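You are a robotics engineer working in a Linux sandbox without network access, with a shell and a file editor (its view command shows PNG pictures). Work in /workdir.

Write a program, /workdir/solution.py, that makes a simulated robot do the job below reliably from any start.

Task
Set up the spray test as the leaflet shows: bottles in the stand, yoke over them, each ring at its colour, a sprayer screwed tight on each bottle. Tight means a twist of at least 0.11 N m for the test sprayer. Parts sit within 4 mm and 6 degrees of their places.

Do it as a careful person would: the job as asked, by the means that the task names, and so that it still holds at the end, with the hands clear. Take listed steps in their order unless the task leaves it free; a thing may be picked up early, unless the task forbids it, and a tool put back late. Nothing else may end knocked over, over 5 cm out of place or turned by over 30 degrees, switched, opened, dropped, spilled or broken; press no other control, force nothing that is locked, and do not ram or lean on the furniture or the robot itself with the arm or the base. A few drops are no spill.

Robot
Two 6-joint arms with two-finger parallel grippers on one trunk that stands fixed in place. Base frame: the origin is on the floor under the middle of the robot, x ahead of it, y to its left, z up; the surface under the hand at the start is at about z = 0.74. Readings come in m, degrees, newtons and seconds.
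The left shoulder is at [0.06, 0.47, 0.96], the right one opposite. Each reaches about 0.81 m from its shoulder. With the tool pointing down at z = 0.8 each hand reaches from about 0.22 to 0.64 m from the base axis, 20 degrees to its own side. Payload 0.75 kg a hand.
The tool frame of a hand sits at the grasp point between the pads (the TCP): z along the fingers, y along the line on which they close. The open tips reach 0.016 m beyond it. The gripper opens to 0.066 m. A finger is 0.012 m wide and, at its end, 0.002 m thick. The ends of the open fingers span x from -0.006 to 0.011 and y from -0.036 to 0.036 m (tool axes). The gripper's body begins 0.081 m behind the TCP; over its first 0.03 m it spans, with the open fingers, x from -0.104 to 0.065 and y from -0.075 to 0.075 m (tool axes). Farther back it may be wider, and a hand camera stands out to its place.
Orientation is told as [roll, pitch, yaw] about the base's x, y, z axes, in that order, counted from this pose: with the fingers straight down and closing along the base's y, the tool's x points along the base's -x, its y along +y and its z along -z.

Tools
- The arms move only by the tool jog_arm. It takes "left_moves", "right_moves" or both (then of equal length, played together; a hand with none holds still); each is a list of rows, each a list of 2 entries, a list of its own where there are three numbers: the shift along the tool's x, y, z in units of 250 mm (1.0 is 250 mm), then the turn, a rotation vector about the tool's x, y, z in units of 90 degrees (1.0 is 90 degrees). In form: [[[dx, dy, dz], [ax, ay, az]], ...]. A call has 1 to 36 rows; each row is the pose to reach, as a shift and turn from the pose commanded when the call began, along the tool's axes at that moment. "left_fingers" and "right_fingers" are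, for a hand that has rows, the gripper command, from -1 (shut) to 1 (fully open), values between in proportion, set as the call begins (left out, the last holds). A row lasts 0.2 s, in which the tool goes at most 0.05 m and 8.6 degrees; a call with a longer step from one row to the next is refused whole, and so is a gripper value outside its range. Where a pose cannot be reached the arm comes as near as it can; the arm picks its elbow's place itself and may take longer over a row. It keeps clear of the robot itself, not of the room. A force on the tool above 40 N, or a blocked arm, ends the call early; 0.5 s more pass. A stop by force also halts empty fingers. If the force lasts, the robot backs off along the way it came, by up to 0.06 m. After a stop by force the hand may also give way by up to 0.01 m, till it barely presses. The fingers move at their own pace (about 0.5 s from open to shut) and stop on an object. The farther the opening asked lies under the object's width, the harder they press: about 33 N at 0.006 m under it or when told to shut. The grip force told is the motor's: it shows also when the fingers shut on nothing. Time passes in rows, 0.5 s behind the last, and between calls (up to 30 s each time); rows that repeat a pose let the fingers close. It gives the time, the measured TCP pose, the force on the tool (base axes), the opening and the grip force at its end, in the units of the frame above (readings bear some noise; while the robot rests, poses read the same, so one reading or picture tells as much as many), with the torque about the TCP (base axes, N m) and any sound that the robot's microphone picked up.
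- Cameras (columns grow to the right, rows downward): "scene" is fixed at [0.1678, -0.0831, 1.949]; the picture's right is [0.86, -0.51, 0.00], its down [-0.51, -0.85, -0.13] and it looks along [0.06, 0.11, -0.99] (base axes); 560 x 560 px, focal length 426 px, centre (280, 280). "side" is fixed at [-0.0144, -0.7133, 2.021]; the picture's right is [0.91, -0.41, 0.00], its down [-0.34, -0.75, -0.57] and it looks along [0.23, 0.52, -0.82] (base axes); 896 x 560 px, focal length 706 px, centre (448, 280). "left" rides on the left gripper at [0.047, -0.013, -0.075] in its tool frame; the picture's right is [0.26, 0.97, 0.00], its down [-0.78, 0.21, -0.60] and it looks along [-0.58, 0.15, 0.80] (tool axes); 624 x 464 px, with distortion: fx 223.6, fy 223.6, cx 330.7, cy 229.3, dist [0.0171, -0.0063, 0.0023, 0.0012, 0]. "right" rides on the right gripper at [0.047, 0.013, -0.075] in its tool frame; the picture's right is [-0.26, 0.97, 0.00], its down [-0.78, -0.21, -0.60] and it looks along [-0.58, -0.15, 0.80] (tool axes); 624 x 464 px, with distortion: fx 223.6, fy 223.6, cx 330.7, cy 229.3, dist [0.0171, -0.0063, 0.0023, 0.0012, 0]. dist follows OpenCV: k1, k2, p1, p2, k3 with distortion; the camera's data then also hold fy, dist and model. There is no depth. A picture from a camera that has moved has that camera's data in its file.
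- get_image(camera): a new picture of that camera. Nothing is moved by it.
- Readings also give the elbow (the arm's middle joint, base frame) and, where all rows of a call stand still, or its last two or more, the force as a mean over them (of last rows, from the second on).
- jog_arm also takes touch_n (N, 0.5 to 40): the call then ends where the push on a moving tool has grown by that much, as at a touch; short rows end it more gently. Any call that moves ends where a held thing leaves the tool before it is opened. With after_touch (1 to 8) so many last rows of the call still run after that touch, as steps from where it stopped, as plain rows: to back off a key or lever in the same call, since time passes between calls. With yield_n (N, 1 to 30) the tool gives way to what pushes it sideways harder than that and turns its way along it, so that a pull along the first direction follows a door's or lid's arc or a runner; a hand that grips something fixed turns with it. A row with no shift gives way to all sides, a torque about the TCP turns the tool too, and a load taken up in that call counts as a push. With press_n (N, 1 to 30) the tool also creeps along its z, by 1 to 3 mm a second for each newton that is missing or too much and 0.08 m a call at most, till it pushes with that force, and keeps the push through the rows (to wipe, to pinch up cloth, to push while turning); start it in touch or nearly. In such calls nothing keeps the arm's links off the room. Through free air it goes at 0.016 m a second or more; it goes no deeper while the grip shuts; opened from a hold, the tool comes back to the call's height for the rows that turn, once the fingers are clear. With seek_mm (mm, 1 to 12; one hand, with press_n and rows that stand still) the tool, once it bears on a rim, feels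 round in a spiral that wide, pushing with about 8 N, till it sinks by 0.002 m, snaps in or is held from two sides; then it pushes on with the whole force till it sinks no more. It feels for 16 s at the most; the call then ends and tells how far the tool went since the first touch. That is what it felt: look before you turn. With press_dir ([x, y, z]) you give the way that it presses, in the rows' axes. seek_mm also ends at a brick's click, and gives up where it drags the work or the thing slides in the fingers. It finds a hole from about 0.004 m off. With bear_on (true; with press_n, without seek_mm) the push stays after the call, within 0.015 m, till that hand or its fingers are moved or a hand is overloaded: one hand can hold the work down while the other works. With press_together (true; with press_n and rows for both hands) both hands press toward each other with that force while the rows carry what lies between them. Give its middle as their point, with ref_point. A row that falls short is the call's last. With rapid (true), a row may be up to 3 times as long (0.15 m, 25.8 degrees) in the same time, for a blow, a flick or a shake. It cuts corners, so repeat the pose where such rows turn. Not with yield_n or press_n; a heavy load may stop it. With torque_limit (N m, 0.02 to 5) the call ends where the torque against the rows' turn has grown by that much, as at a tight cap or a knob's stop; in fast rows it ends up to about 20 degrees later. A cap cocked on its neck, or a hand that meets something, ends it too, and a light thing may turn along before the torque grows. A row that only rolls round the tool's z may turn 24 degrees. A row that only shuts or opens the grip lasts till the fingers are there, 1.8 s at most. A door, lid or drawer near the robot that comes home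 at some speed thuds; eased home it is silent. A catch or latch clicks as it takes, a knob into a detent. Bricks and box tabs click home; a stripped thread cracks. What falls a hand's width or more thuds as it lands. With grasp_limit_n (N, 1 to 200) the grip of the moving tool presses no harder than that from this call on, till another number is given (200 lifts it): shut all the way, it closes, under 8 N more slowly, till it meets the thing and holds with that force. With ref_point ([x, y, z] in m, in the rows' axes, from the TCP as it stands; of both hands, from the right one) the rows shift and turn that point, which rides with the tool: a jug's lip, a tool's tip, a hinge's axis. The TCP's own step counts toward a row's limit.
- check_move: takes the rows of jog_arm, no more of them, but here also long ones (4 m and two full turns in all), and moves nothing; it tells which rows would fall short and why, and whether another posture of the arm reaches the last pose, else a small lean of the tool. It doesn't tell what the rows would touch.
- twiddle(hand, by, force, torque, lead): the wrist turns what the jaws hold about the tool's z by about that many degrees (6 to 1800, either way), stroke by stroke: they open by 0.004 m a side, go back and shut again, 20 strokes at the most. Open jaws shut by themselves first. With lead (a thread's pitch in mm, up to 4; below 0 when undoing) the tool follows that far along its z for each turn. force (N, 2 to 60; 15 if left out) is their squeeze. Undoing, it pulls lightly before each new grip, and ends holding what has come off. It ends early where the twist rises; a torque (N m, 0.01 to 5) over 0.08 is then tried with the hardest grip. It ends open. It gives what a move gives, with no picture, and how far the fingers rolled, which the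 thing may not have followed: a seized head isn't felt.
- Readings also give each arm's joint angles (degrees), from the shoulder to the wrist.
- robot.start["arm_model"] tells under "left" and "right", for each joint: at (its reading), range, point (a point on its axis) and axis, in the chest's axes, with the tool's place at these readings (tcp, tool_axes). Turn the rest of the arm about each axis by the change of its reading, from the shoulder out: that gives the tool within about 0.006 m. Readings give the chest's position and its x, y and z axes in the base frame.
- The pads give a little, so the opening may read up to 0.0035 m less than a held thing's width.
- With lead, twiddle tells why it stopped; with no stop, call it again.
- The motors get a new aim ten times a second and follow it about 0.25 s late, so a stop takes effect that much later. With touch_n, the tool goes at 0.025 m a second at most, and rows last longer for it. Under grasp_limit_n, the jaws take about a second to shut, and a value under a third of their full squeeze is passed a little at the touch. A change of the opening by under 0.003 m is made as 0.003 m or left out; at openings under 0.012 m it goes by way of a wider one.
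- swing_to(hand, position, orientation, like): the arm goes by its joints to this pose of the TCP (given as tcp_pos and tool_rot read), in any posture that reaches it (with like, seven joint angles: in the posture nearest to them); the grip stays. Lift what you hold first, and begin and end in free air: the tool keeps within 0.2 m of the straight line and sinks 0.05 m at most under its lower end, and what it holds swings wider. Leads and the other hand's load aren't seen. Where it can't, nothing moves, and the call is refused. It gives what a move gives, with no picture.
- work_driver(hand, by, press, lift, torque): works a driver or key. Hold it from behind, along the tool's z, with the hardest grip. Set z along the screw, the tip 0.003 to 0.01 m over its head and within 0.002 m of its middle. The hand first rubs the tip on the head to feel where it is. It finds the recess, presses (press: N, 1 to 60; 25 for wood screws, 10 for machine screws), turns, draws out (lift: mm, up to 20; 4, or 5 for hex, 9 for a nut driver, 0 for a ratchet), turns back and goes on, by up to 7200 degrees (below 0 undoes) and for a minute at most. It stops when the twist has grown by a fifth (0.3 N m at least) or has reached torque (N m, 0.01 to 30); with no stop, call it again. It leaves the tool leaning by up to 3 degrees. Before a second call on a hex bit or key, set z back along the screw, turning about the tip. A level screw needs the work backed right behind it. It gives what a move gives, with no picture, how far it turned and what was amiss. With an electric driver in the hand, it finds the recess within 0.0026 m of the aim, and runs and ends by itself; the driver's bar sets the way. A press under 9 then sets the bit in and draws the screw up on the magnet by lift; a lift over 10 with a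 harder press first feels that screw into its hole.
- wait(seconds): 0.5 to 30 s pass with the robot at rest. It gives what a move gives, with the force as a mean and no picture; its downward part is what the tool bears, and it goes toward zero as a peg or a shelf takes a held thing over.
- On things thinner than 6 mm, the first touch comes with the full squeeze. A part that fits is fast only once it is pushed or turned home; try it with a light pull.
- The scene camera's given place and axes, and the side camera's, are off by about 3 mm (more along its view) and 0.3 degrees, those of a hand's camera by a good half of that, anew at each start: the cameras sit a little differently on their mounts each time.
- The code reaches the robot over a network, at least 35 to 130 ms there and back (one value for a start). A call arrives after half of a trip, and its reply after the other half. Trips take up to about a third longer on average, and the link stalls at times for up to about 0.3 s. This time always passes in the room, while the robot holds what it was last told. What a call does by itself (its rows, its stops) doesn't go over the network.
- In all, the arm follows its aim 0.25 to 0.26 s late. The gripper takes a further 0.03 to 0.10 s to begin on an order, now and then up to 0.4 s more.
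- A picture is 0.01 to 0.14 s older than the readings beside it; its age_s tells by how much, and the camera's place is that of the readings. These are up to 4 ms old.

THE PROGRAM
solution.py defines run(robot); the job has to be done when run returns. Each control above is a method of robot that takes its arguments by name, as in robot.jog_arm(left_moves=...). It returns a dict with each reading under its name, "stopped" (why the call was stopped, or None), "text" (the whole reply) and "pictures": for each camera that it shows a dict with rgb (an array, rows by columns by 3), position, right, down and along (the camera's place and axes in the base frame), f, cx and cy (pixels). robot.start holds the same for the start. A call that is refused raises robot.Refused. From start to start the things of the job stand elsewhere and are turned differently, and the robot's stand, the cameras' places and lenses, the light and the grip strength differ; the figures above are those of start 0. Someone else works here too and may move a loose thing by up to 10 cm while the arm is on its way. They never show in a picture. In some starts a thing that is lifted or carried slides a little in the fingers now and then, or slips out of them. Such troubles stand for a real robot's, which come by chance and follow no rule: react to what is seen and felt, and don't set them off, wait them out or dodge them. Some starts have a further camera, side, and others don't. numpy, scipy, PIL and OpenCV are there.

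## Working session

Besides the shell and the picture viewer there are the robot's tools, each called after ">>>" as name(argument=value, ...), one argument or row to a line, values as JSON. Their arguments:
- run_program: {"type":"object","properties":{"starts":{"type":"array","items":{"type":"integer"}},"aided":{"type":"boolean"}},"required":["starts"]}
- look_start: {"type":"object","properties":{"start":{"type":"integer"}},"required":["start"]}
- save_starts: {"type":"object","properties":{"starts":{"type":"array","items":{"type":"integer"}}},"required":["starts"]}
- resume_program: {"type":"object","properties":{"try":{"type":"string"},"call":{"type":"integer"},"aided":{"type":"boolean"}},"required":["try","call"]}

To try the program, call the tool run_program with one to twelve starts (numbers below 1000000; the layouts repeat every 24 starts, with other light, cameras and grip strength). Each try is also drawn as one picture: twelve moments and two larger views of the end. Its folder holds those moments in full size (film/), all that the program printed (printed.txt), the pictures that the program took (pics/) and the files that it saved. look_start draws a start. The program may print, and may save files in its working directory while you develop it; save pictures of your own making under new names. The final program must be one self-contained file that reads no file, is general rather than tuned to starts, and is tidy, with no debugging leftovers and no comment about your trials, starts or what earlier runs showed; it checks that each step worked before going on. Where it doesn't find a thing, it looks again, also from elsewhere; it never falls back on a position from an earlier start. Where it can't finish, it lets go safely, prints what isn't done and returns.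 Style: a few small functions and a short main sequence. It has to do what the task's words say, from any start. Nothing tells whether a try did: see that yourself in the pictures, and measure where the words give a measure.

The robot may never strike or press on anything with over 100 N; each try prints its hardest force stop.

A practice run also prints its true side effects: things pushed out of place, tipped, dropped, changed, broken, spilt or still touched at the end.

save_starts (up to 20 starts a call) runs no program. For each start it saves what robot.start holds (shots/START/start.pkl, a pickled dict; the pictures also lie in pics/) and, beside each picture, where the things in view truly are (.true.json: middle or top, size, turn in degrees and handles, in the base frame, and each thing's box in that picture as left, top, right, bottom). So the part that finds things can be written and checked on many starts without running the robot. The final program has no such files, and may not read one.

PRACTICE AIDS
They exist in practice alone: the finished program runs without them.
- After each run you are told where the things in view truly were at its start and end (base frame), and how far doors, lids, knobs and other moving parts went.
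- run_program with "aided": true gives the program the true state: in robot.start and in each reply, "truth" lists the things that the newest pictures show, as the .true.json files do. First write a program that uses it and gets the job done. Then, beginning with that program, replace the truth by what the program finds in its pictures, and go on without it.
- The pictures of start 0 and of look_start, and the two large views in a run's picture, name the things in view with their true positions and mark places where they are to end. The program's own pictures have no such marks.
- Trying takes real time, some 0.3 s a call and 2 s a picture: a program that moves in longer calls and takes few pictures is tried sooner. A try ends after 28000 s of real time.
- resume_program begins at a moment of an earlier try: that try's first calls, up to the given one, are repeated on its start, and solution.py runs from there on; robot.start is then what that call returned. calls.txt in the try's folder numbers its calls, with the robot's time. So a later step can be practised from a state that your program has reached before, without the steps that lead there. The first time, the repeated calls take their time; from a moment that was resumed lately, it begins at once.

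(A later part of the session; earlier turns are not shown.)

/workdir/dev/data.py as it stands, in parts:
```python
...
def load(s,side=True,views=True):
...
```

```bash
cd /workdir; export OMP_NUM_THREADS=1 OPENBLAS_NUM_THREADS=1; cat > tmp/t57.py <<'EOF'
import glob,pickle,numpy as np
np.set_printoptions(precision=3,suppress=True)
for d in sorted(glob.glob('/workdir/runs/03[0234]_*')):
    fs=sorted(glob.glob(d+'/state_*.pkl'))
    if not fs: continue
    st=pickle.load(open(fs[0],'rb')); F=st['fixtures']
    s=int(d.split('start')[1])
    print(s%24,s,len(F),list(st['fixed']),F[-1][:2,3]-F[0][:2,3],round(np.degrees(np.arctan2(F[-1][1,0],F[-1][0,0])),1))
EOF
python tmp/t57.py | sort -n
```

```text
0 144 3 ['scene', 'side'] [ 0.266 -0.068] 2.3
1 145 3 ['scene', 'side'] [ 0.309 -0.006] 3.1
1 25 3 ['scene', 'side'] [ 0.314 -0.011] 2.8
2 146 3 ['scene', 'side'] [ 0.325 -0.021] -7.1
3 171 3 ['scene', 'side'] [0.306 0.07 ] -3.3
3 27 3 ['scene', 'side'] [0.305 0.073] -3.1
4 148 3 ['scene', 'side'] [0.32  0.071] -8.1
5 149 3 ['scene', 'side'] [0.328 0.011] 18.4
6 126 3 ['scene', 'side'] [ 0.333 -0.015] -7.3
7 151 3 ['scene', 'side'] [0.281 0.001] 0.0
8 176 3 ['scene', 'side'] [0.314 0.032] 10.9
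9 105 3 ['scene', 'side'] [0.281 0.095] 4.8
9 177 3 ['scene', 'side'] [0.28  0.097] 5.1
10 130 3 ['scene', 'side'] [0.28  0.001] 0.0
10 154 3 ['scene', 'side'] [ 0.282 -0.003] -0.4
11 131 3 ['scene', 'side'] [ 0.227 -0.058] -7.8
11 155 3 ['scene', 'side'] [ 0.225 -0.056] -7.3
12 156 3 ['scene', 'side'] [0.279 0.   ] 0.2
12 36 3 ['scene', 'side'] [ 0.278 -0.   ] -0.1
13 133 3 ['scene', 'side'] [0.328 0.003] -9.5
14 158 3 ['scene', 'side'] [0.315 0.034] 2.7
15 135 3 ['scene', 'side'] [0.28  0.001] 0.4
16 160 3 ['scene', 'side'] [0.279 0.001] 0.1
16 40 3 ['scene', 'side'] [ 0.28  -0.001] 0.5
17 137 3 ['scene', 'side'] [0.269 0.059] 5.9
17 161 3 ['scene', 'side'] [0.269 0.057] 5.6
18 138 3 ['scene', 'side'] [ 0.296 -0.119] -8.9
18 162 3 ['scene', 'side'] [ 0.295 -0.117] -9.3
19 163 3 ['scene', 'side'] [ 0.278 -0.009] 0.0
19 43 3 ['scene', 'side'] [0.279 0.001] 0.1
20 140 3 ['scene', 'side'] [0.307 0.082] -2.6
20 164 3 ['scene', 'side'] [0.308 0.082] -2.3
21 141 3 ['scene', 'side'] [ 0.281 -0.001] -0.5
21 165 3 ['scene', 'side'] [0.278 0.001] 0.2
22 166 3 ['scene', 'side'] [ 0.31  -0.013] -4.6
23 143 3 ['scene', 'side'] [0.39  0.075] -7.8
23 47 3 ['scene', 'side'] [0.389 0.073] -8.2
```

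```bash
cd /workdir; ls; wc -l src/*; cat src/e_cell.py
```

```text
dev
pics
runs
shots
solution.py
src
start0
tmp
      0 src/__pycache__
    130 src/a_core.py
    132 src/b_shapes.py
    315 src/c_vision.py
    250 src/d_arm.py
    211 src/e_cell.py
    123 src/f_find.py
    314 src/g_plan.py
    298 src/h_move.py
    111 src/i_screw.py
    128 src/j_main.py
   2012 total
from d_arm import *


# ---------------------------------------------------------------- what is known of the table

EASY = rad([20, 15, 85, 0, 85, 0])
SIGHT = turn(0, rad(-25))  # brings the middle of a hand camera's free field onto its axis


class Cell:
    """The robot, the things as last seen, and the pictures taken since anything was moved."""

    def __init__(self, robot):
        self.robot = robot
        self.arms = [Arm(robot, 'left'), Arm(robot, 'right')]
        self.fixed = {name: camera_pose(p) for name, p in robot.start['pictures'].items() if name not in ('left', 'right')}
        self.tints, self.views, self.fixtures, self.parts = {}, [], [], []
        self.stand = self.leaflet = None
        self.unseen, self.mishaps = [], np.zeros((0, 4, 4))

    def cover(self, height):
        """Keeps the arms above this height while there may be things that are not known, and higher where the leaflet may be."""
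        x, y = grid(np.arange(0.18, 0.9, 0.015), np.arange(-0.7, 0.7, 0.015))
        self.unseen = [np.c_[x, y, np.where((x < 0.56) | (self.leaflet in self.fixtures), height, 1.01)]]

    def things(self, but=()):
        return [thing for thing in self.fixtures + self.parts if thing not in but and thing.pose is not None]

    def over_table(self, points, margin):
        x, y, _ = np.moveaxis(points - self.stand.pose[:3, 3], -1, 0)
        return (x > margin - 0.19) & (x < 0.48 - margin) & (np.abs(y) < 0.6 - margin)

    def wariness(self, tools):
        """A cost for each tool pose that is near those in which something went wrong."""
        near = np.abs(tools[:, None] - self.mishaps)[..., :3, :] < [0.3, 0.3, 0.3, 0.012]
        return 2.0 * near.all((2, 3)).sum(1)

    def room(self, arm, but=(), alone=False, coming=()):
        """The room around an arm, but for some things and with those to come; alone, the other arm counts as parked."""
        other = self.arms[arm is self.arms[0]]
        clouds = [thing.points() for thing in [*self.things([arm.load, *but]), *coming]]
        return Room(arm, clouds + self.unseen, other.body(PARKED if alone else other.q, OPEN))

    def picture(self, camera):
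        """A new view from a fixed camera, given by its name, or from an arm's."""
        name = getattr(camera, 'side', camera)
        picture = self.robot.get_image(camera=name)['pictures'][name]
        if name != camera:
            camera.track(camera_pose(picture) @ inv(camera.mount))
        view = View(picture, self.fixed[name] if name == camera else camera.camera(camera.q), self.tints.get(name))
        view.camera, view.q, view.postures = camera, getattr(camera, 'q', None), [(arm.q, arm.width) for arm in self.arms]
        self.views = self.views[-35:] + [self.screen(view)]
        return view

    def screen(self, view):
        """Tells a view where the robot stood in it."""
        bodies = [arm.body(*state) for arm, state in zip(self.arms, view.postures)]
        view.screens, view.depths = [Thing('platform', PLATFORM, pose()), *bodies[0], *bodies[1]], {}
        return view

    def go(self, arm, q):
        """Takes an arm to these joint angles by a clear way; the other one makes room first."""
        other = self.arms[arm is self.arms[0]]
        if np.isnan(q).any():
            raise Setback(f'the {arm.side} arm cannot reach there')
        if not other.parked() and q is not PARKED:
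            self.go(other, PARKED)
        if not arm.sure:
            arm.anchor()
        path = self.room(arm).route(q, carried_balls(arm))
        if path is None:
            raise Setback(f'no clear way for the {arm.side} arm')
        for stop in path:
            arm.follow([stop], 0.028 if arm.load else 0.042)

    def park(self):
        for arm in self.arms:
            if not arm.parked():
                self.go(arm, PARKED)

    def overview(self):
        """Parks both arms and takes a picture with each fixed camera."""
        self.park()
        return [self.picture(name) for name in self.fixed]


def thinned(shape):
    return shape.points[np.unique(np.floor(shape.points / 0.012) @ [1, 1e3, 1e6], return_index=True)[1]]


def carried_balls(arm):
    balls = gripper_balls(arm.width)
    if arm.load is None:
        return balls
    points = thinned(arm.load.shape)
    return np.r_[balls, np.c_[carry(inv(arm.grasp), points), np.full(len(points), 0.004)]]


def viewpoints(cell, arm, target, near, far, steep=(35, 88), n=1500):
    """Joint angles at which the arm's camera sees the target from between near and far, and the camera's places."""
    azimuth, roll = rng.uniform(-np.pi, np.pi, (2, n))
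    cameras = (pose(target) @ turn(2, azimuth) @ turn(1, np.pi / 2 + rad(rng.uniform(*steep, n)))
               @ shift(z=-rng.uniform(near, far, n)) @ turn(2, roll) @ SIGHT)
    q = arm.solve(cameras @ inv(arm.mount))
    keep = np.flatnonzero(~np.isnan(q[:, 0]) & (np.abs(q[:, 3]) < 2) & (q[:, 4] < 1.9) & (q[:, 2] > 0.6))[:250]
    keep = keep[cell.room(arm).clearance(q[keep], gripper_balls(OPEN)) > 0.025] if len(keep) else keep
    return q[keep], cameras[keep, :3, 3]


def tour(cell, arm, stops):
    """Takes a picture at each of these joint angles, the nearest first."""
    views, stops = [], list(stops)
    while stops:
        try:
            cell.go(arm, stops.pop(np.argmin(travel(np.array(stops), arm.goal))))
            views.append(cell.picture(arm))
        except Setback:
            pass
    return views


def find_upright(shape, views, known, middle, x, y, yaw):
    """Finds a large thing that stands on the table within x, y (m) and yaw (degrees) of the middle pose."""
    x, y, yaw = grid(np.arange(-x, x, 0.01), np.arange(-y, y, 0.01), rad(np.arange(-yaw, yaw + 1, 4)))
    search = OutlineSearch(shape, views, known, middle)
    return search.best(search.climb(middle @ shift(x, y) @ turn(2, yaw), spread((5, 5, 0), (0, 0, 2))), STANDING)


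def find_fixtures(cell):
    """Finds the stand, the rack beside it and the leaflet with the fixed cameras. The stand then counts as exactly known."""
    views = cell.overview()
    cell.stand = find_upright(STAND, views, [], shift(0.43, 0, TABLE), 0.2, 0.3, 12)
    if cell.stand.share < 0.35:
        raise Setback('the stand is not to be seen')
    rack = Thing('rack', RACK, cell.stand.pose @ shift(0.03, -0.305))
    for name, view in zip(cell.fixed, views):
        seen = Thing('stand', STAND, cell.stand.pose)
        Fit(seen, [view], [rack], spread((10, 10, 2), (0.1, 0.1, 0.5)), reaches=(6, 5, 4, 3, 2, 1.5, 1, 1))
        view.pose = cell.fixed[name] = cell.stand.pose @ inv(seen.pose) @ view.pose
        cell.tints[name] = view.table
    cell.fixtures = [cell.stand, rack]
    cell.leaflet = find_upright(LEAFLET, views, cell.fixtures, cell.stand.pose @ shift(0.29), 0.12, 0.25, 28)
    if cell.leaflet.share > 0.35:
        cell.fixtures.append(cell.leaflet)


def stand_sighting(cell, view, rough):
    """The stand's pose in the camera's frame and a square root of what that view tells of it."""
    seen, others = Thing('stand', STAND, cell.stand.pose), cell.things([cell.stand])
    if rough:
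        turns = np.c_[np.zeros((600, 3)), rng.normal(0, rad(3), (600, 3))]
        poses = nudge(view.pose, turns) @ inv(view.pose) @ seen.pose
        search = OutlineSearch(STAND, [view], [], seen.pose)
        seen = search.best(search.climb(poses, spread(3, 1), 2), spread(12, 3))
    fit = Fit(seen, [view], others, spread(8, 2) if rough else spread(3, 0.6), reaches=(4, 3, 2, 1.5, 1, 1) if rough else (1.5, 1, 1))
    values, vectors = np.linalg.eigh(fit.information)
    return inv(view.pose) @ seen.pose, (vectors * np.sqrt(values.clip(0))).T * (fit.share > 0.45), fit.share


def adjust(cell, arm, views, rough):
    """Sets the arm's errors so that all its views show the stand in one place. Gives the number of views that agree."""
    sightings, roots, shares = (np.array(a) for a in zip(*(stand_sighting(cell, view, rough) for view in views)))
    q = np.array([view.q for view in views])

    def misses(errors):
        return np.einsum('kij,kj->ki', roots, gap(cell.stand.pose, arm.camera(q, errors) @ sightings))

    for scale in (300, 30, 10, 4, 3, 3):
        miss = misses(arm.errors)
        weights = 1 / np.sqrt(1 + (miss ** 2).sum(1, keepdims=True) / scale ** 2)
        J = np.array([((misses(arm.errors + step * 1e-3) - miss) * weights).ravel() * 1e3 for step in np.diag(ARM_DOUBT)])
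        arm.errors = arm.errors - ARM_DOUBT * np.linalg.solve(J @ J.T + np.eye(18), J @ (miss * weights).ravel() + arm.errors / ARM_DOUBT)
    for view in views:
        cell.screen(view).pose = arm.camera(view.q)
    note(arm.side, 'shares', shares, 'misses', norm(misses(arm.errors), axis=1))
    return np.sum((shares > 0.45) & (norm(misses(arm.errors), axis=1) < 5))


def calibrate(cell, arm):
    """Looks at the stand from many postures and learns where the hand truly is."""
    views = []
    for count in (9, 5, 5):
        q, _ = viewpoints(cell, arm, carry(cell.stand.pose, [0, 0, 0.034]), 0.22, 0.36, n=5000)
        stops = [view.q for view in views] or [q[0]]
        while len(stops) < len(views) + count:
            stops.append(q[travel(q[:, None], np.array(stops)).min(1).argmax()])
        views += tour(cell, arm, stops[len(views):])
        cell.tints[arm.side] = np.median([view.table for view in views], 0)
        for view in views:
            view.table = cell.tints[arm.side]
        adjust(cell, arm, views, True)
        if adjust(cell, arm, views, False) >= 7:
            return
    raise Setback(f'the {arm.side} camera does not find the stand')


def sweep(cell, arm, targets, near=0.22, far=0.32):
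    """Takes a picture of each of these points, each from as far as may be from where the pictures so far were taken."""
    stops, places = [], [view.pose[:3, 3] for view in cell.views] + [np.zeros(3)]
    for target in targets:
        q, cameras = viewpoints(cell, arm, target, near, far)
        if len(q):
            k = (norm(cameras[:, None] - places, axis=2).min(1).clip(0, 0.2) - 0.06 * travel(q, EASY)).argmax()
            stops, places = stops + [q[k]], places + [cameras[k]]
    return tour(cell, arm, stops)


def table_spots(cell, arm, rows):
    """Points that cover the part of the table on an arm's side, in rows this far from the middle."""
    x, y = grid([0.28, 0.42, 0.56], np.multiply(rows, -arm.flip[1, 1]))
    return np.c_[x, y + cell.stand.pose[1, 3] / 2, np.full(len(x), TABLE + 0.03)]wc: src/__pycache__: Is a directory
```

```bash
cd /workdir; cat tmp/t56.py; cat dev/build.py; cat dev/ed.py; cat dev/data.py
```

```text
import sys,builtins,time; sys.path[:0]=['/workdir/src','/workdir/dev']
builtins.note=builtins.show=builtins.judge=lambda *a:None
from data import *
from j_main import *
np.set_printoptions(precision=1,suppress=True)
def cands(shape, views, known, middle, x, y, yaw,keep):
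    x, y, yaw = grid(np.arange(-x, x, 0.01), np.arange(-y, y, 0.01), rad(np.arange(-yaw, yaw + 1, 4)))
    return OutlineSearch(shape, views, known, middle).climb(middle @ shift(x, y) @ turn(2, yaw), spread((5, 5, 0), (0, 0, 2)),keep)
for s in map(int,sys.argv[1:]):
    cell,truth=load(s,side=False); ref=cell.fixtures[1].pose; out=[]
    fixed=[v for v in cell.views if isinstance(v.camera,str)]
    for rep in range(3):
        mid=cell.stand.pose@shift(rng.uniform(-.02,.02),-0.3+rng.uniform(-.02,.02))
        views=best_views(cell.views,mid[:3,3]+.06*Z,6)
        t=time.time(); P=cands(RACK,fixed[-1:]+views,[cell.stand],mid,0.1,0.1,12,5)
        r=Search(RACK,views,[cell.stand]).best(P,STANDING)
        g=gap(ref,r.pose); out.append('| %.2f %s %.1f° %.0fs'%(r.share,g[:2]*1000,deg(g[5]),time.time()-t))
    print(s,*out,flush=True)
"""concatenates src/*.py into one file, without the development hooks"""
import ast,glob,sys,re
HEAD='''"""Sets up the spray test: bottles into the stand, the yoke over them, the rings, and a sprayer screwed tight on each bottle.

The parts are found by fitting their shapes to the pictures. Each arm learns its own errors by looking at the stand.
Every part is looked at before it is taken, in the hand, and after it is let go; what is not as planned is looked for anew.
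"""
'''
out=[HEAD]
for f in sorted(glob.glob('/workdir/src/[a-z]_*.py')):
    s=open(f).read(); lines=s.split('\n'); drop=set()
    for n in ast.walk(ast.parse(s)):
        hook=isinstance(n,ast.Expr) and isinstance(n.value,ast.Call) and getattr(n.value.func,'id','') in('note','show','judge')
        if hook or isinstance(n,ast.ImportFrom) and n.names[0].name=='*': drop|=set(range(n.lineno-1,n.end_lineno))
    out.append('\n'.join(l for i,l in enumerate(lines) if i not in drop).strip('\n')+'\n\n\n')
text=''.join(out).rstrip('\n')+'\n'; tree=ast.parse(text)
open(sys.argv[1] if len(sys.argv)>1 else '/workdir/solution.py','w').write(text)
# lint: names never read
words=re.findall(r'\w+',text)
for n in ast.walk(tree):
    if isinstance(n,(ast.FunctionDef,ast.ClassDef)) and words.count(n.name)<2 and not n.name.startswith('__') and n.name!='run': print('unused def',n.name)
    if isinstance(n,ast.FunctionDef):
        st={x.id for x in ast.walk(n) if isinstance(x,ast.Name) and isinstance(x.ctx,ast.Store)}|{a.arg for a in n.args.args}
        ld={x.id for x in ast.walk(n) if isinstance(x,ast.Name) and isinstance(x.ctx,ast.Load)}
        if st-ld-{'_','self'}: print('unused in',n.name,st-ld-{'_','self'})
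for n in tree.body:
    if isinstance(n,ast.Assign):
        for x in ast.walk(n.targets[0]):
            if isinstance(x,ast.Name) and words.count(x.id)<2: print('unused const',x.id)
print(text.count('\n'),'lines; over 140 wide:',sum(len(l)>140 for l in text.split('\n')))
def sub(f,a,b):
    f='/workdir/src/'+f+'.py' if '/' not in f else f
    s=open(f).read(); assert s.count(a)==1,(f,a,s.count(a)); open(f,'w').write(s.replace(a,b))
def between(f,a,b,new):
    f='/workdir/src/'+f+'.py' if '/' not in f else f
    s=open(f).read(); i=s.index(a); j=s.index(b,i) if b else len(s); open(f,'w').write(s[:i]+new+s[j:])
import sys,glob; sys.path[:0]=['/workdir/src','/workdir/dev']
from fake import *
from rec import calls
from e_cell import *
def folder(s): return sorted(glob.glob(f'/workdir/runs/02[234]_start{s}'))[-1]
def load(s,side=True,views=True):
    d=folder(s); C=pickle.load(open(d+'/cal.pkl','rb')); it=calls(d); start=next(it)[2]
    r=Kin(start); cell=Cell(r); cell.fixed=C['fixed']; cell.tints=C['tints']
    if not side: cell.fixed.pop('side',None)
    for a,e in zip(cell.arms,C['errors']): a.errors=e
    cell.fixtures=[Thing(n,sh,p) for (n,sh),p in zip((('stand',STAND),('rack',RACK),('leaflet',LEAFLET)),C['fixtures'])]
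    cell.stand,cell.leaflet=cell.fixtures[0],cell.fixtures[2]
    truth={}; cell.robot=Still(start,{})
    for name,kw,rep in it:
        if name=='get_image':
            for t in rep['truth']: truth[t['name'],tuple(np.round(np.array(t['centre'])/.012))]=t
            if views and (kw['camera']!='side' or side): cell.robot.pics=rep['pictures']; cell.picture({'left':cell.arms[0],'right':cell.arms[1]}.get(kw['camera'],kw['camera']))
        else:
            for a in cell.arms: a.read(rep); a.goal=a.q
    cell.robot=r
    # true stand place
    p=cell.stand.pose[:3,3]; true=np.array([.34+.05*round((p[0]-.34)/.05),.03+.05*round((p[1]-.03)/.05),.74])
    cell.to_true=pose(true)@inv(cell.stand.pose)
    return cell,[t for t in truth.values() if t['name']!='leaflet']
CENTRE={'sprayer':(.007,0,-.015),'bottle':(0,0,.057),'yoke':(0,0,.02),'ring':(0,0,.005)}
def compare(cell,thing,truth):
    kind=thing.name.split()[-1]; M=cell.to_true@thing.pose; c=carry(M,CENTRE[kind])
    t=min((t for t in truth if all(w in t['name'] for w in thing.name.split())),key=lambda t:norm(c-t['centre']))
    return (c-t['centre'])*1000,deg(lean(M))-t['tilt'],t
```

```bash
cd /workdir; cat src/h_move.py; cat src/j_main.py
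```

```text
from g_plan import *


# ---------------------------------------------------------------- keeping track of the parts

def passable(cell, arm, way):
    """The poses along a way, as far as the hand and its load have room and the arm reaches."""
    q = arm.solve(way)
    n = np.argmax(np.r_[np.isnan(q[:, 0]), True])
    clear = cell.room(arm).clearance(q[:n], carried_balls(arm)) if n else np.zeros(1)
    return [way[k] for k in range(1, n) if clear[1:k + 1].min() > min(clear[0], 0.003) - 0.002]


def rise(cell, arm):
    """Lifts the hand straight up, or back along the tool, as far as there is room."""
    if not arm.sure:
        arm.anchor()
    steps = np.linspace(0, 0.1, 11)
    options = passable(cell, arm, shift(z=steps) @ arm.tool()) + passable(cell, arm, arm.tool() @ shift(z=-steps))
    if options:
        arm.line(max(options, key=lambda M: M[2, 3]))


def look_around(cell, point, count=3):
    """Pictures of a point from several sides, by the arm that is nearer to it."""
    return sweep(cell, cell.arms[int(point[1] < 0)], [point] * count, 0.2, 0.3)


def recall(cell, part):
    """Looks for a part about where it was last seen."""
    middle = carry(part.last, part.shape.middle)
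    search = Search(part.shape, best_views(cell.views, middle, 5), cell.things())
    note('recall', part.name)
    if len(search.views) > 1:
        seen = search.best([part.last, *search.climb(scattered(part.last, spread(10, 15), pose(middle), 4000), spread(5, 8))], spread(5, 8))
        if seen.share > 0.6 and credible(search, seen):
            part.pose = seen.pose
            refine(cell, part, search.views)


def search_round(cell, everywhere):
    """Looks for the missing parts near where they were, or all over the table."""
    for part in [part for part in missing(cell) if part.last is not None]:
        look_around(cell, np.r_[part.last[:2, 3], TABLE + 0.04])
    for arm in cell.arms * everywhere:
        sweep(cell, arm, table_spots(cell, arm, (0.1, 0.34, 0.58)))
    cell.overview()
    for part in [part for part in missing(cell) if part.last is not None]:
        recall(cell, part)
    discover_all(cell)


def find_missing(cell):
    """Finds the parts whose places are unknown, keeping the hands high meanwhile."""
    for arm in cell.arms:
        if not arm.parked():
            rise(cell, arm)
        if arm.width < OPEN - 0.004:
            arm.grip(OPEN)
    cell.cover(TABLE + 0.12)
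    try:
        for everywhere in (False, True, True, True):
            if missing(cell):
                search_round(cell, everywhere)
    finally:
        cell.unseen = []
    for part in missing(cell):
        part.last = None
    if missing(cell):
        raise Setback('not to be seen: ' + ', '.join(part.name for part in missing(cell)))


def survey(cell):
    """Finds the fixtures, learns the arms' errors and finds the parts."""
    cell.cover(0.925)
    find_fixtures(cell)
    cell.cover(0.925)
    for arm in cell.arms:
        calibrate(cell, arm)
        sweep(cell, arm, table_spots(cell, arm, (0.22, 0.48)))
    cell.overview()
    cell.parts = list_parts()
    discover_all(cell)
    for arm in 2 * cell.arms:
        adjust(cell, arm, [view for view in cell.views if view.camera is arm], False)
    for part in cell.parts:
        if part.pose is not None:
            refine(cell, part, best_views(cell.views, part.middle(), 7))
    cell.unseen = []
    if missing(cell):
        find_missing(cell)


def locate(cell, part, view, doubt, slack=0.004):
    """Fits a part to a near view; forgets its place where it is not to be seen within slack of there."""
    fit = likeliest(part.shape, part.pose, view, cell.things([part]), doubt, pose(part.middle()))
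    moved = carry(fit.pose, part.shape.middle) - part.middle()
    note('locate', part.name, 'share %.2f count %d' % (fit.share, fit.count), moved * 1000, deg(gap(part.pose, fit.pose)[3:]))
    show('locate', view, [Thing('', part.shape, fit.pose)], cell.things([part]))
    if fit.share < 0.48 or norm(moved) > slack:
        part.forget()
        cell.views = [view]
        raise Setback(f'the {part.name} is not where it should be')
    part.pose = fit.pose


def drift(cell, view, target):
    """By how much the things around a target seem shifted in a view: what the arm is still off in that posture.
    A ring that should lie right at the target has to be seen there."""
    prior = np.eye(3) / 0.0015 ** 2
    normal, pull = prior.copy(), np.zeros(3)
    for thing in cell.things([view.camera.load]):
        distances = norm(thing.middle()[:2] - [target[:2, 3], cell.stand.pose[:2, 3]], axis=1)
        if thing is not cell.stand and distances.max() > 0.085:
            continue
        seen = Thing('', thing.shape, thing.pose)
        fit = Fit(seen, [view], cell.things([thing]), spread(1.5, 0.001), reaches=(4, 3, 2, 1.5))
        note('   drift', thing.name, 'share %.2f count %d' % (fit.share, fit.count), (seen.middle() - thing.middle()) * 1000)
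        if fit.share > 0.4:
            normal += fit.information[:3, :3]
            pull += (fit.information[:3, :3] + prior) @ (seen.middle() - thing.middle())
        elif fit.count >= 30 and thing.shape in RINGS.values() and distances[0] < 0.005:
            thing.forget()
            raise Setback(f'the {thing.name} is not where it was put')
    return np.linalg.solve(normal, pull)


def inspect(cell, arm):
    """Finds how the load sits in the hand, unless the fingers hide it; a bottle gives a little in the grip. Gives the view."""
    view, part, tool = cell.picture(arm), arm.load, arm.tool()
    squeeze = np.clip(1 - (arm.hold.width - arm.width) / 0.044, 0.9, 1) if part.shape is BOTTLE else 1
    expected, others = tool @ np.diag([1, squeeze, 1, 1]) @ inv(tool) @ part.pose, cell.things([part])
    doubt = spread((3.5, 1, 3.5), (4, 9, 6))
    fit = likeliest(part.shape, expected, view, others, doubt, tool)
    if fit.count >= 70 and fit.share < 0.62:
        search = OutlineSearch(part.shape, [view], others, expected)
        starts = search.climb(scattered(expected, 2.5 * doubt, tool, 3000), spread(2, 4))
        wide = [likeliest(part.shape, M, view, others, doubt, tool) for M in starts]
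        slides = gap(pose(), inv(tool) @ np.array([fit.pose for fit in wide]) @ inv(expected) @ tool)
        merits = np.array([fit.merit for fit in wide]) - 0.001 * ((slides / doubt) ** 2).sum(1)
        fit = wide[merits.argmax()] if merits.max() > fit.merit + 0.03 else fit
    note('inspect', part.name, 'share %.2f count %d width %.1f' % (fit.share, fit.count, arm.width * 1000), 'slid',
         gap(pose(), inv(tool) @ fit.pose @ inv(expected) @ tool) * [1000, 1000, 1000, 57.3, 57.3, 57.3])
    show('inspect', view, [Thing('', part.shape, fit.pose)], others)
    if fit.share > (0.45 if fit.count >= 70 else 0.8):
        part.pose = fit.pose @ inv(expected) @ part.pose
        arm.grasp = inv(part.pose) @ tool
    elif fit.count >= 70:
        raise Setback(f'the {part.name} is not to be seen in the hand')
    return view


# ---------------------------------------------------------------- moving the parts

def fetch(cell, move):
    """Takes the part and lifts it."""
    arm, part = move.arm, move.part
    if not arm.sure:
        arm.anchor()
    if abs(arm.width - move.grip.opening) > 0.003:
        arm.grip(move.grip.opening)
    cell.go(arm, arm.solve(part.pose @ move.grasp @ BACK[-1]))
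    locate(cell, part, cell.picture(arm), spread((2, 2, 0.7), 2.5))
    arm.line(part.pose @ move.grasp @ BACK[1], 0.01)
    lift, cell.views = lift_height(cell.room(arm, [part]), part), []
    arm.way_back = Move(np.inf, part, arm, move.grip, move.grasp, Place(part.pose, (lift, 0.001)))
    part.forget()
    if arm.feel(part.last @ move.grasp):
        raise Setback(f'the fingers do not get around the {part.name}')
    arm.grip(0)
    note('shut', round(arm.width * 1000, 1), 'lift', lift)
    if not max(move.grip.width - 0.006, 0.0012) < arm.width < move.grip.width + 0.004:
        raise Setback(f'the fingers did not shut on the {part.name}')
    arm.load, arm.hold, arm.grasp = part, move.grip, inv(part.last) @ arm.tool()
    arm.line(shift(z=lift) @ arm.tool(), 0.01)
    inspect(cell, arm)


def line_up(cell, move, height):
    """Brings the load exactly over its target, by a picture of both. Gives the tool pose in which it would be at the target."""
    arm, view = move.arm, inspect(cell, move.arm)
    target = move.target()
    aim = pose(drift(cell, view, target)) @ target
    note('offset', (aim - target)[:3, 3] * 1000, 'to mend', gap(arm.load.pose, shift(z=height) @ aim)[:3] * 1000, deg(gap(arm.load.pose, aim)[3:]))
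    arm.line(shift(z=height) @ aim @ arm.grasp)
    return aim @ arm.grasp


def work_in(arm, tool, asides):
    """Lowers the tool to a pose. While the load lands on a rim, it is raised a little and tried again with the next shift aside."""
    arm.feel(tool, 0.022)
    for aside in asides:
        short = gap(tool, arm.tool())[2]
        if short < 0.005:
            return
        note('   peck', aside * 1000, 'short %.1f' % (short * 1000))
        arm.goal = arm.q
        arm.line(pose(aside + (short + 0.004) * Z) @ tool, 0.007, 0.0)
        arm.feel(pose(aside) @ tool)


def spiral(arm, n):
    """Ever wider shifts to all sides, beginning along the camera's line of sight, where its pictures tell least."""
    x, y, _ = arm.load.pose[:3, 3] - arm.camera(arm.q)[:3, 3]
    return turn(2, np.arctan2(y, x) + 2.4 * np.arange(n))[:, :3, 0] * (0.0013 + 0.00014 * np.arange(n))[:, None]


def back_out(arm, target, height):
    """Lifts the load straight up to a height over its target, if it is below that."""
    miss = gap(target, arm.load.pose)
    if norm(miss[:2]) < 0.03 and miss[2] < height:
        arm.goal = arm.q
        arm.line(shift(z=height - miss[2]) @ arm.tool(), 0.01)


def lower(cell, move):
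    """Brings the load over its place and lowers it. Tells whether it got there."""
    arm, place, heights, target = move.arm, move.place, move.place.heights, move.target()
    above = arm.solve(shift(z=heights[0] + np.array([0.02, 0.01, 0])) @ target @ arm.grasp)
    cell.go(arm, above[np.argmax(~np.isnan(above[:, 0]))])
    arm.line(shift(z=heights[0]) @ target @ arm.grasp)
    k, tries = 0, place.exact * (3 if arm.load.shape in (SPRAYER, YOKE) else 1)
    asides = spiral(arm, 15)
    for _ in range(len(heights) + 2):
        tool, last, target = line_up(cell, move, heights[k]), k == len(heights) - 2, move.target()
        now, asides = np.split(asides, [last * tries])
        work_in(arm, shift(z=heights[k + 1]) @ tool, now)
        if last:
            inspect(cell, arm)
        miss = gap(target, arm.load.pose)
        note('lowered', k, miss[:3] * 1000, deg(miss[3:]))
        if last and miss[2] < place.caught and norm(miss[3:5]) < rad(15):
            return True
        if not last and miss[2] < heights[k + 1] + 0.007:
            k += 1
        else:
            back_out(arm, target, heights[k])
    return False


def withdraw(cell, arm):
    """Draws the open hand back along the tool, and upward meanwhile where that leaves it more room."""
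    steps = np.linspace(0.25, 1, 4)
    ways = shift(z=np.outer([0, 0.006, 0.012, 0.02], steps)) @ arm.tool() @ pose(np.outer(steps, BACK[-1, :3, 3]))
    q = arm.solve(ways, rad(2))
    room = cell.room(arm).clearance(np.nan_to_num(q).reshape(-1, 6), gripper_balls(arm.width)).reshape(q.shape[:2])
    try:
        arm.line(ways[np.where(np.isnan(q[..., 0]), -1, room.clip(None, 0.003).round(3)).sum(1).argmax(), -1], 0.008)
    except Setback:
        rise(cell, arm)


def release(cell, arm, place):
    """Lets go, draws the hand back and checks that the part stands where it was put."""
    part, opening = arm.load, arm.hold.opening
    arm.load, cell.views = None, []
    part.pose = place.poses[0]
    arm.grip(opening)
    withdraw(cell, arm)
    if place.exact:
        locate(cell, part, cell.picture(arm), spread(1.5, (2, 2, 10)))
        part.pose = place.poses[0] @ turn(2, heading(inv(place.poses[0]) @ part.pose))
    else:
        part.shunts += 1
        locate(cell, part, cell.picture(arm), spread((4, 4, 1), (2, 2, 6)), 0.01)


def deliver(cell, arm, goal, due):
    """Puts the load at its goal, if that is due and the way it is held allows it; else on a free spot, or back where it was."""
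    for attempt in range(4):
        planner = Planner(cell, arm.load)
        move = planner.direct(goal) if due and attempt < 2 and open_steps(cell)[0][0] is arm.load.shape else Move()
        if move.cost > FAIR:
            move = cheapest([move, planner.relay(goal)])
        if move.cost == np.inf or attempt == 3:
            move = arm.way_back
        place = move.place
        note('deliver', 'goal' if place.exact else 'back' if move is arm.way_back else 'spot', 'cost %.1f' % move.cost, place.poses[0, :3, 3])
        try:
            if lower(cell, move):
                return release(cell, arm, place)
        except Setback as trouble:
            note('setback', trouble)
            if not still_holds(cell, arm):
                raise
        cell.mishaps = np.r_[cell.mishaps, place.poses @ move.grasp]
        back_out(arm, place.poses[0], place.heights[0])
    raise Setback(f'the {arm.load.name} cannot be put down')


def still_holds(cell, arm):
    """Whether the load is still between the fingers; if not, its place counts as unknown."""
    if not arm.sure:
        arm.anchor()
    if arm.load and arm.width < 0.0012:
        arm.load.forget()
        arm.load, cell.views = None, []
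    return arm.load is not None
from i_screw import *


# ---------------------------------------------------------------- the job

MOST_MOVES, MOST_SETBACKS = 60, 14


def goal_of(cell, part):
    """The place that a part of this kind goes to next."""
    return seat(cell, *next(step for step in [*open_steps(cell), *STEPS] if step[0] is part.shape))


def nearest_first(parts, points, within):
    tree = cKDTree(points)
    distances = np.array([tree.query(part.points())[0].min() for part in parts])
    return [parts[k] for k in np.argsort(distances) if distances[k] < within]


def shut_in(cell):
    """The parts beside the stand that could hardly be taken any more once it is full."""
    coming = [Thing('', shape, M) for shape, lane in STEPS for M in seat(cell, shape, lane).poses[::12]]
    near = nearest_first([part for part in loose_parts(cell) if part.shape not in (BOTTLE, YOKE)], cell.stand.points(), 0.05)
    return [part for part in near if not part.shunts and Planner(cell, part, coming).ease() > max(4.5, Planner(cell, part).ease() + 1.5)]


def in_the_way(cell, shape, place, move):
    """The loose parts that are better put aside before this move to the place, the most pressing first."""
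    others = [part for part in loose_parts(cell) if part is not move.part]
    path = carry(shift(z=np.arange(0, place.heights[0], 0.005)) @ place.poses[0], shape.points).reshape(-1, 3)
    found = nearest_first(others, path, 0.005) + ([] if seated(cell, YOKE, None) else shut_in(cell))
    if move.cost > HARD:
        for part in [part for part in loose_parts(cell) if part.shape is shape]:
            found += nearest_first([other for other in others if other is not part], part.points(), 0.045)
        found += nearest_first(others, path, 0.1)
    return found


def best_move(cell, parts, place, snug=False):
    """The cheapest move that takes one of these parts to the place, or to a spot on the way there."""
    planners = [Planner(cell, part, snug=snug) for part in parts]
    move = cheapest(planner.direct(place) for planner in planners)
    return move if move.cost <= FAIR else cheapest([move, *(planner.relay(place) for planner in planners)])


def next_move(cell, shape, place):
    """The move that takes a part of this shape toward the place, or else one that makes room for that; and which of the two it is."""
    parts = [part for part in loose_parts(cell) if part.shape is shape]
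    move = best_move(cell, parts, place)
    queue = list(dict.fromkeys(in_the_way(cell, shape, place, move)))
    for other in queue:
        planner = Planner(cell, other)
        aside = Move() if planner.covered or other.shunts > 3 else planner.relay(goal_of(cell, other))
        if aside.cost < np.inf:
            return aside, False
        queue += [part for part in nearest_first(loose_parts(cell), other.points(), 0.03) if part not in [*queue, move.part]]
    if move.cost == np.inf:
        move = best_move(cell, parts, place, True)
    if move.cost == np.inf:
        parts[0].forget()
        raise Setback(f'no hand can take the {parts[0].name}')
    return move, True


def work(cell, shape, lane):
    """Does one move toward a step of the job."""
    part = seated(cell, shape, lane)
    at_hand = part or any(other.shape is shape for other in loose_parts(cell))
    if not at_hand or any(other.last is not None for other in missing(cell)):
        return find_missing(cell)
    if part:
        return tighten(cell, part)
    move, due = next_move(cell, shape, seat(cell, shape, lane))
    note('=== move', move.part.name, lane if due else 'ASIDE', move.arm.side, 'grip', [g.width for g in GRIPS[move.part.shape]].index(move.grip.width) + 10 * (move.grip not in GRIPS[move.part.shape]), 'cost %.1f' % move.cost,
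         'tilt %.0f/%.0f' % (180 - deg(lean(move.part.pose @ move.grasp)), 180 - deg(lean(move.place.poses[0] @ move.grasp))), move.part.middle(), move.place.poses[0, :3, 3])
    goal = goal_of(cell, move.part)
    cell.mishaps = np.r_[cell.mishaps, [move.part.pose @ move.grasp]]
    try:
        fetch(cell, move)
    except Setback:
        if not still_holds(cell, move.arm):
            raise
    deliver(cell, move.arm, goal, due)
    cell.mishaps = np.r_[cell.mishaps, move.place.poses @ move.grasp]


def free_hands(cell):
    """After a setback: sets down whatever is between the fingers right where it is, lets go of it and lifts the hands."""
    for arm in cell.arms:
        if still_holds(cell, arm):
            with suppress(Setback):
                arm.feel([arm.tool(), *passable(cell, arm, shift(z=-np.arange(0, 0.3, 0.003)) @ arm.tool())][-1])
            arm.load.forget()
            arm.load, cell.views = None, []
        if arm.width < 0.04:
            arm.grip(arm.width + 0.014)
        if not arm.parked():
            rise(cell, arm)


def report(cell):
    names = {BOTTLE: 'bottle in the {} lane', YOKE: 'yoke over the bottles', SPRAYER: 'sprayer screwed tight in the {} lane'}
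    left = [names.get(shape, '{} ring at its colour').format(lane) for shape, lane in (open_steps(cell) if cell.parts else STEPS)]
    print('Not done: ' + '; '.join(left) if left else 'The spray test is set up.')


def run(robot):
    cell, setbacks = Cell(robot), 0
    troubles = (Setback, robot.Refused, ValueError)
    for _ in range(MOST_MOVES):
        if setbacks == MOST_SETBACKS or (cell.parts and not open_steps(cell)):
            break
        try:
            if not cell.parts:
                survey(cell)
            else:
                work(cell, *open_steps(cell)[0])
            judge(cell)
        except troubles as trouble:
            print('Setback:', trouble)
            note('SETBACK', trouble)
            setbacks += 1
            with suppress(*troubles):
                free_hands(cell)
    with suppress(*troubles):
        cell.park()
    judge(cell, True)
    report(cell)
```

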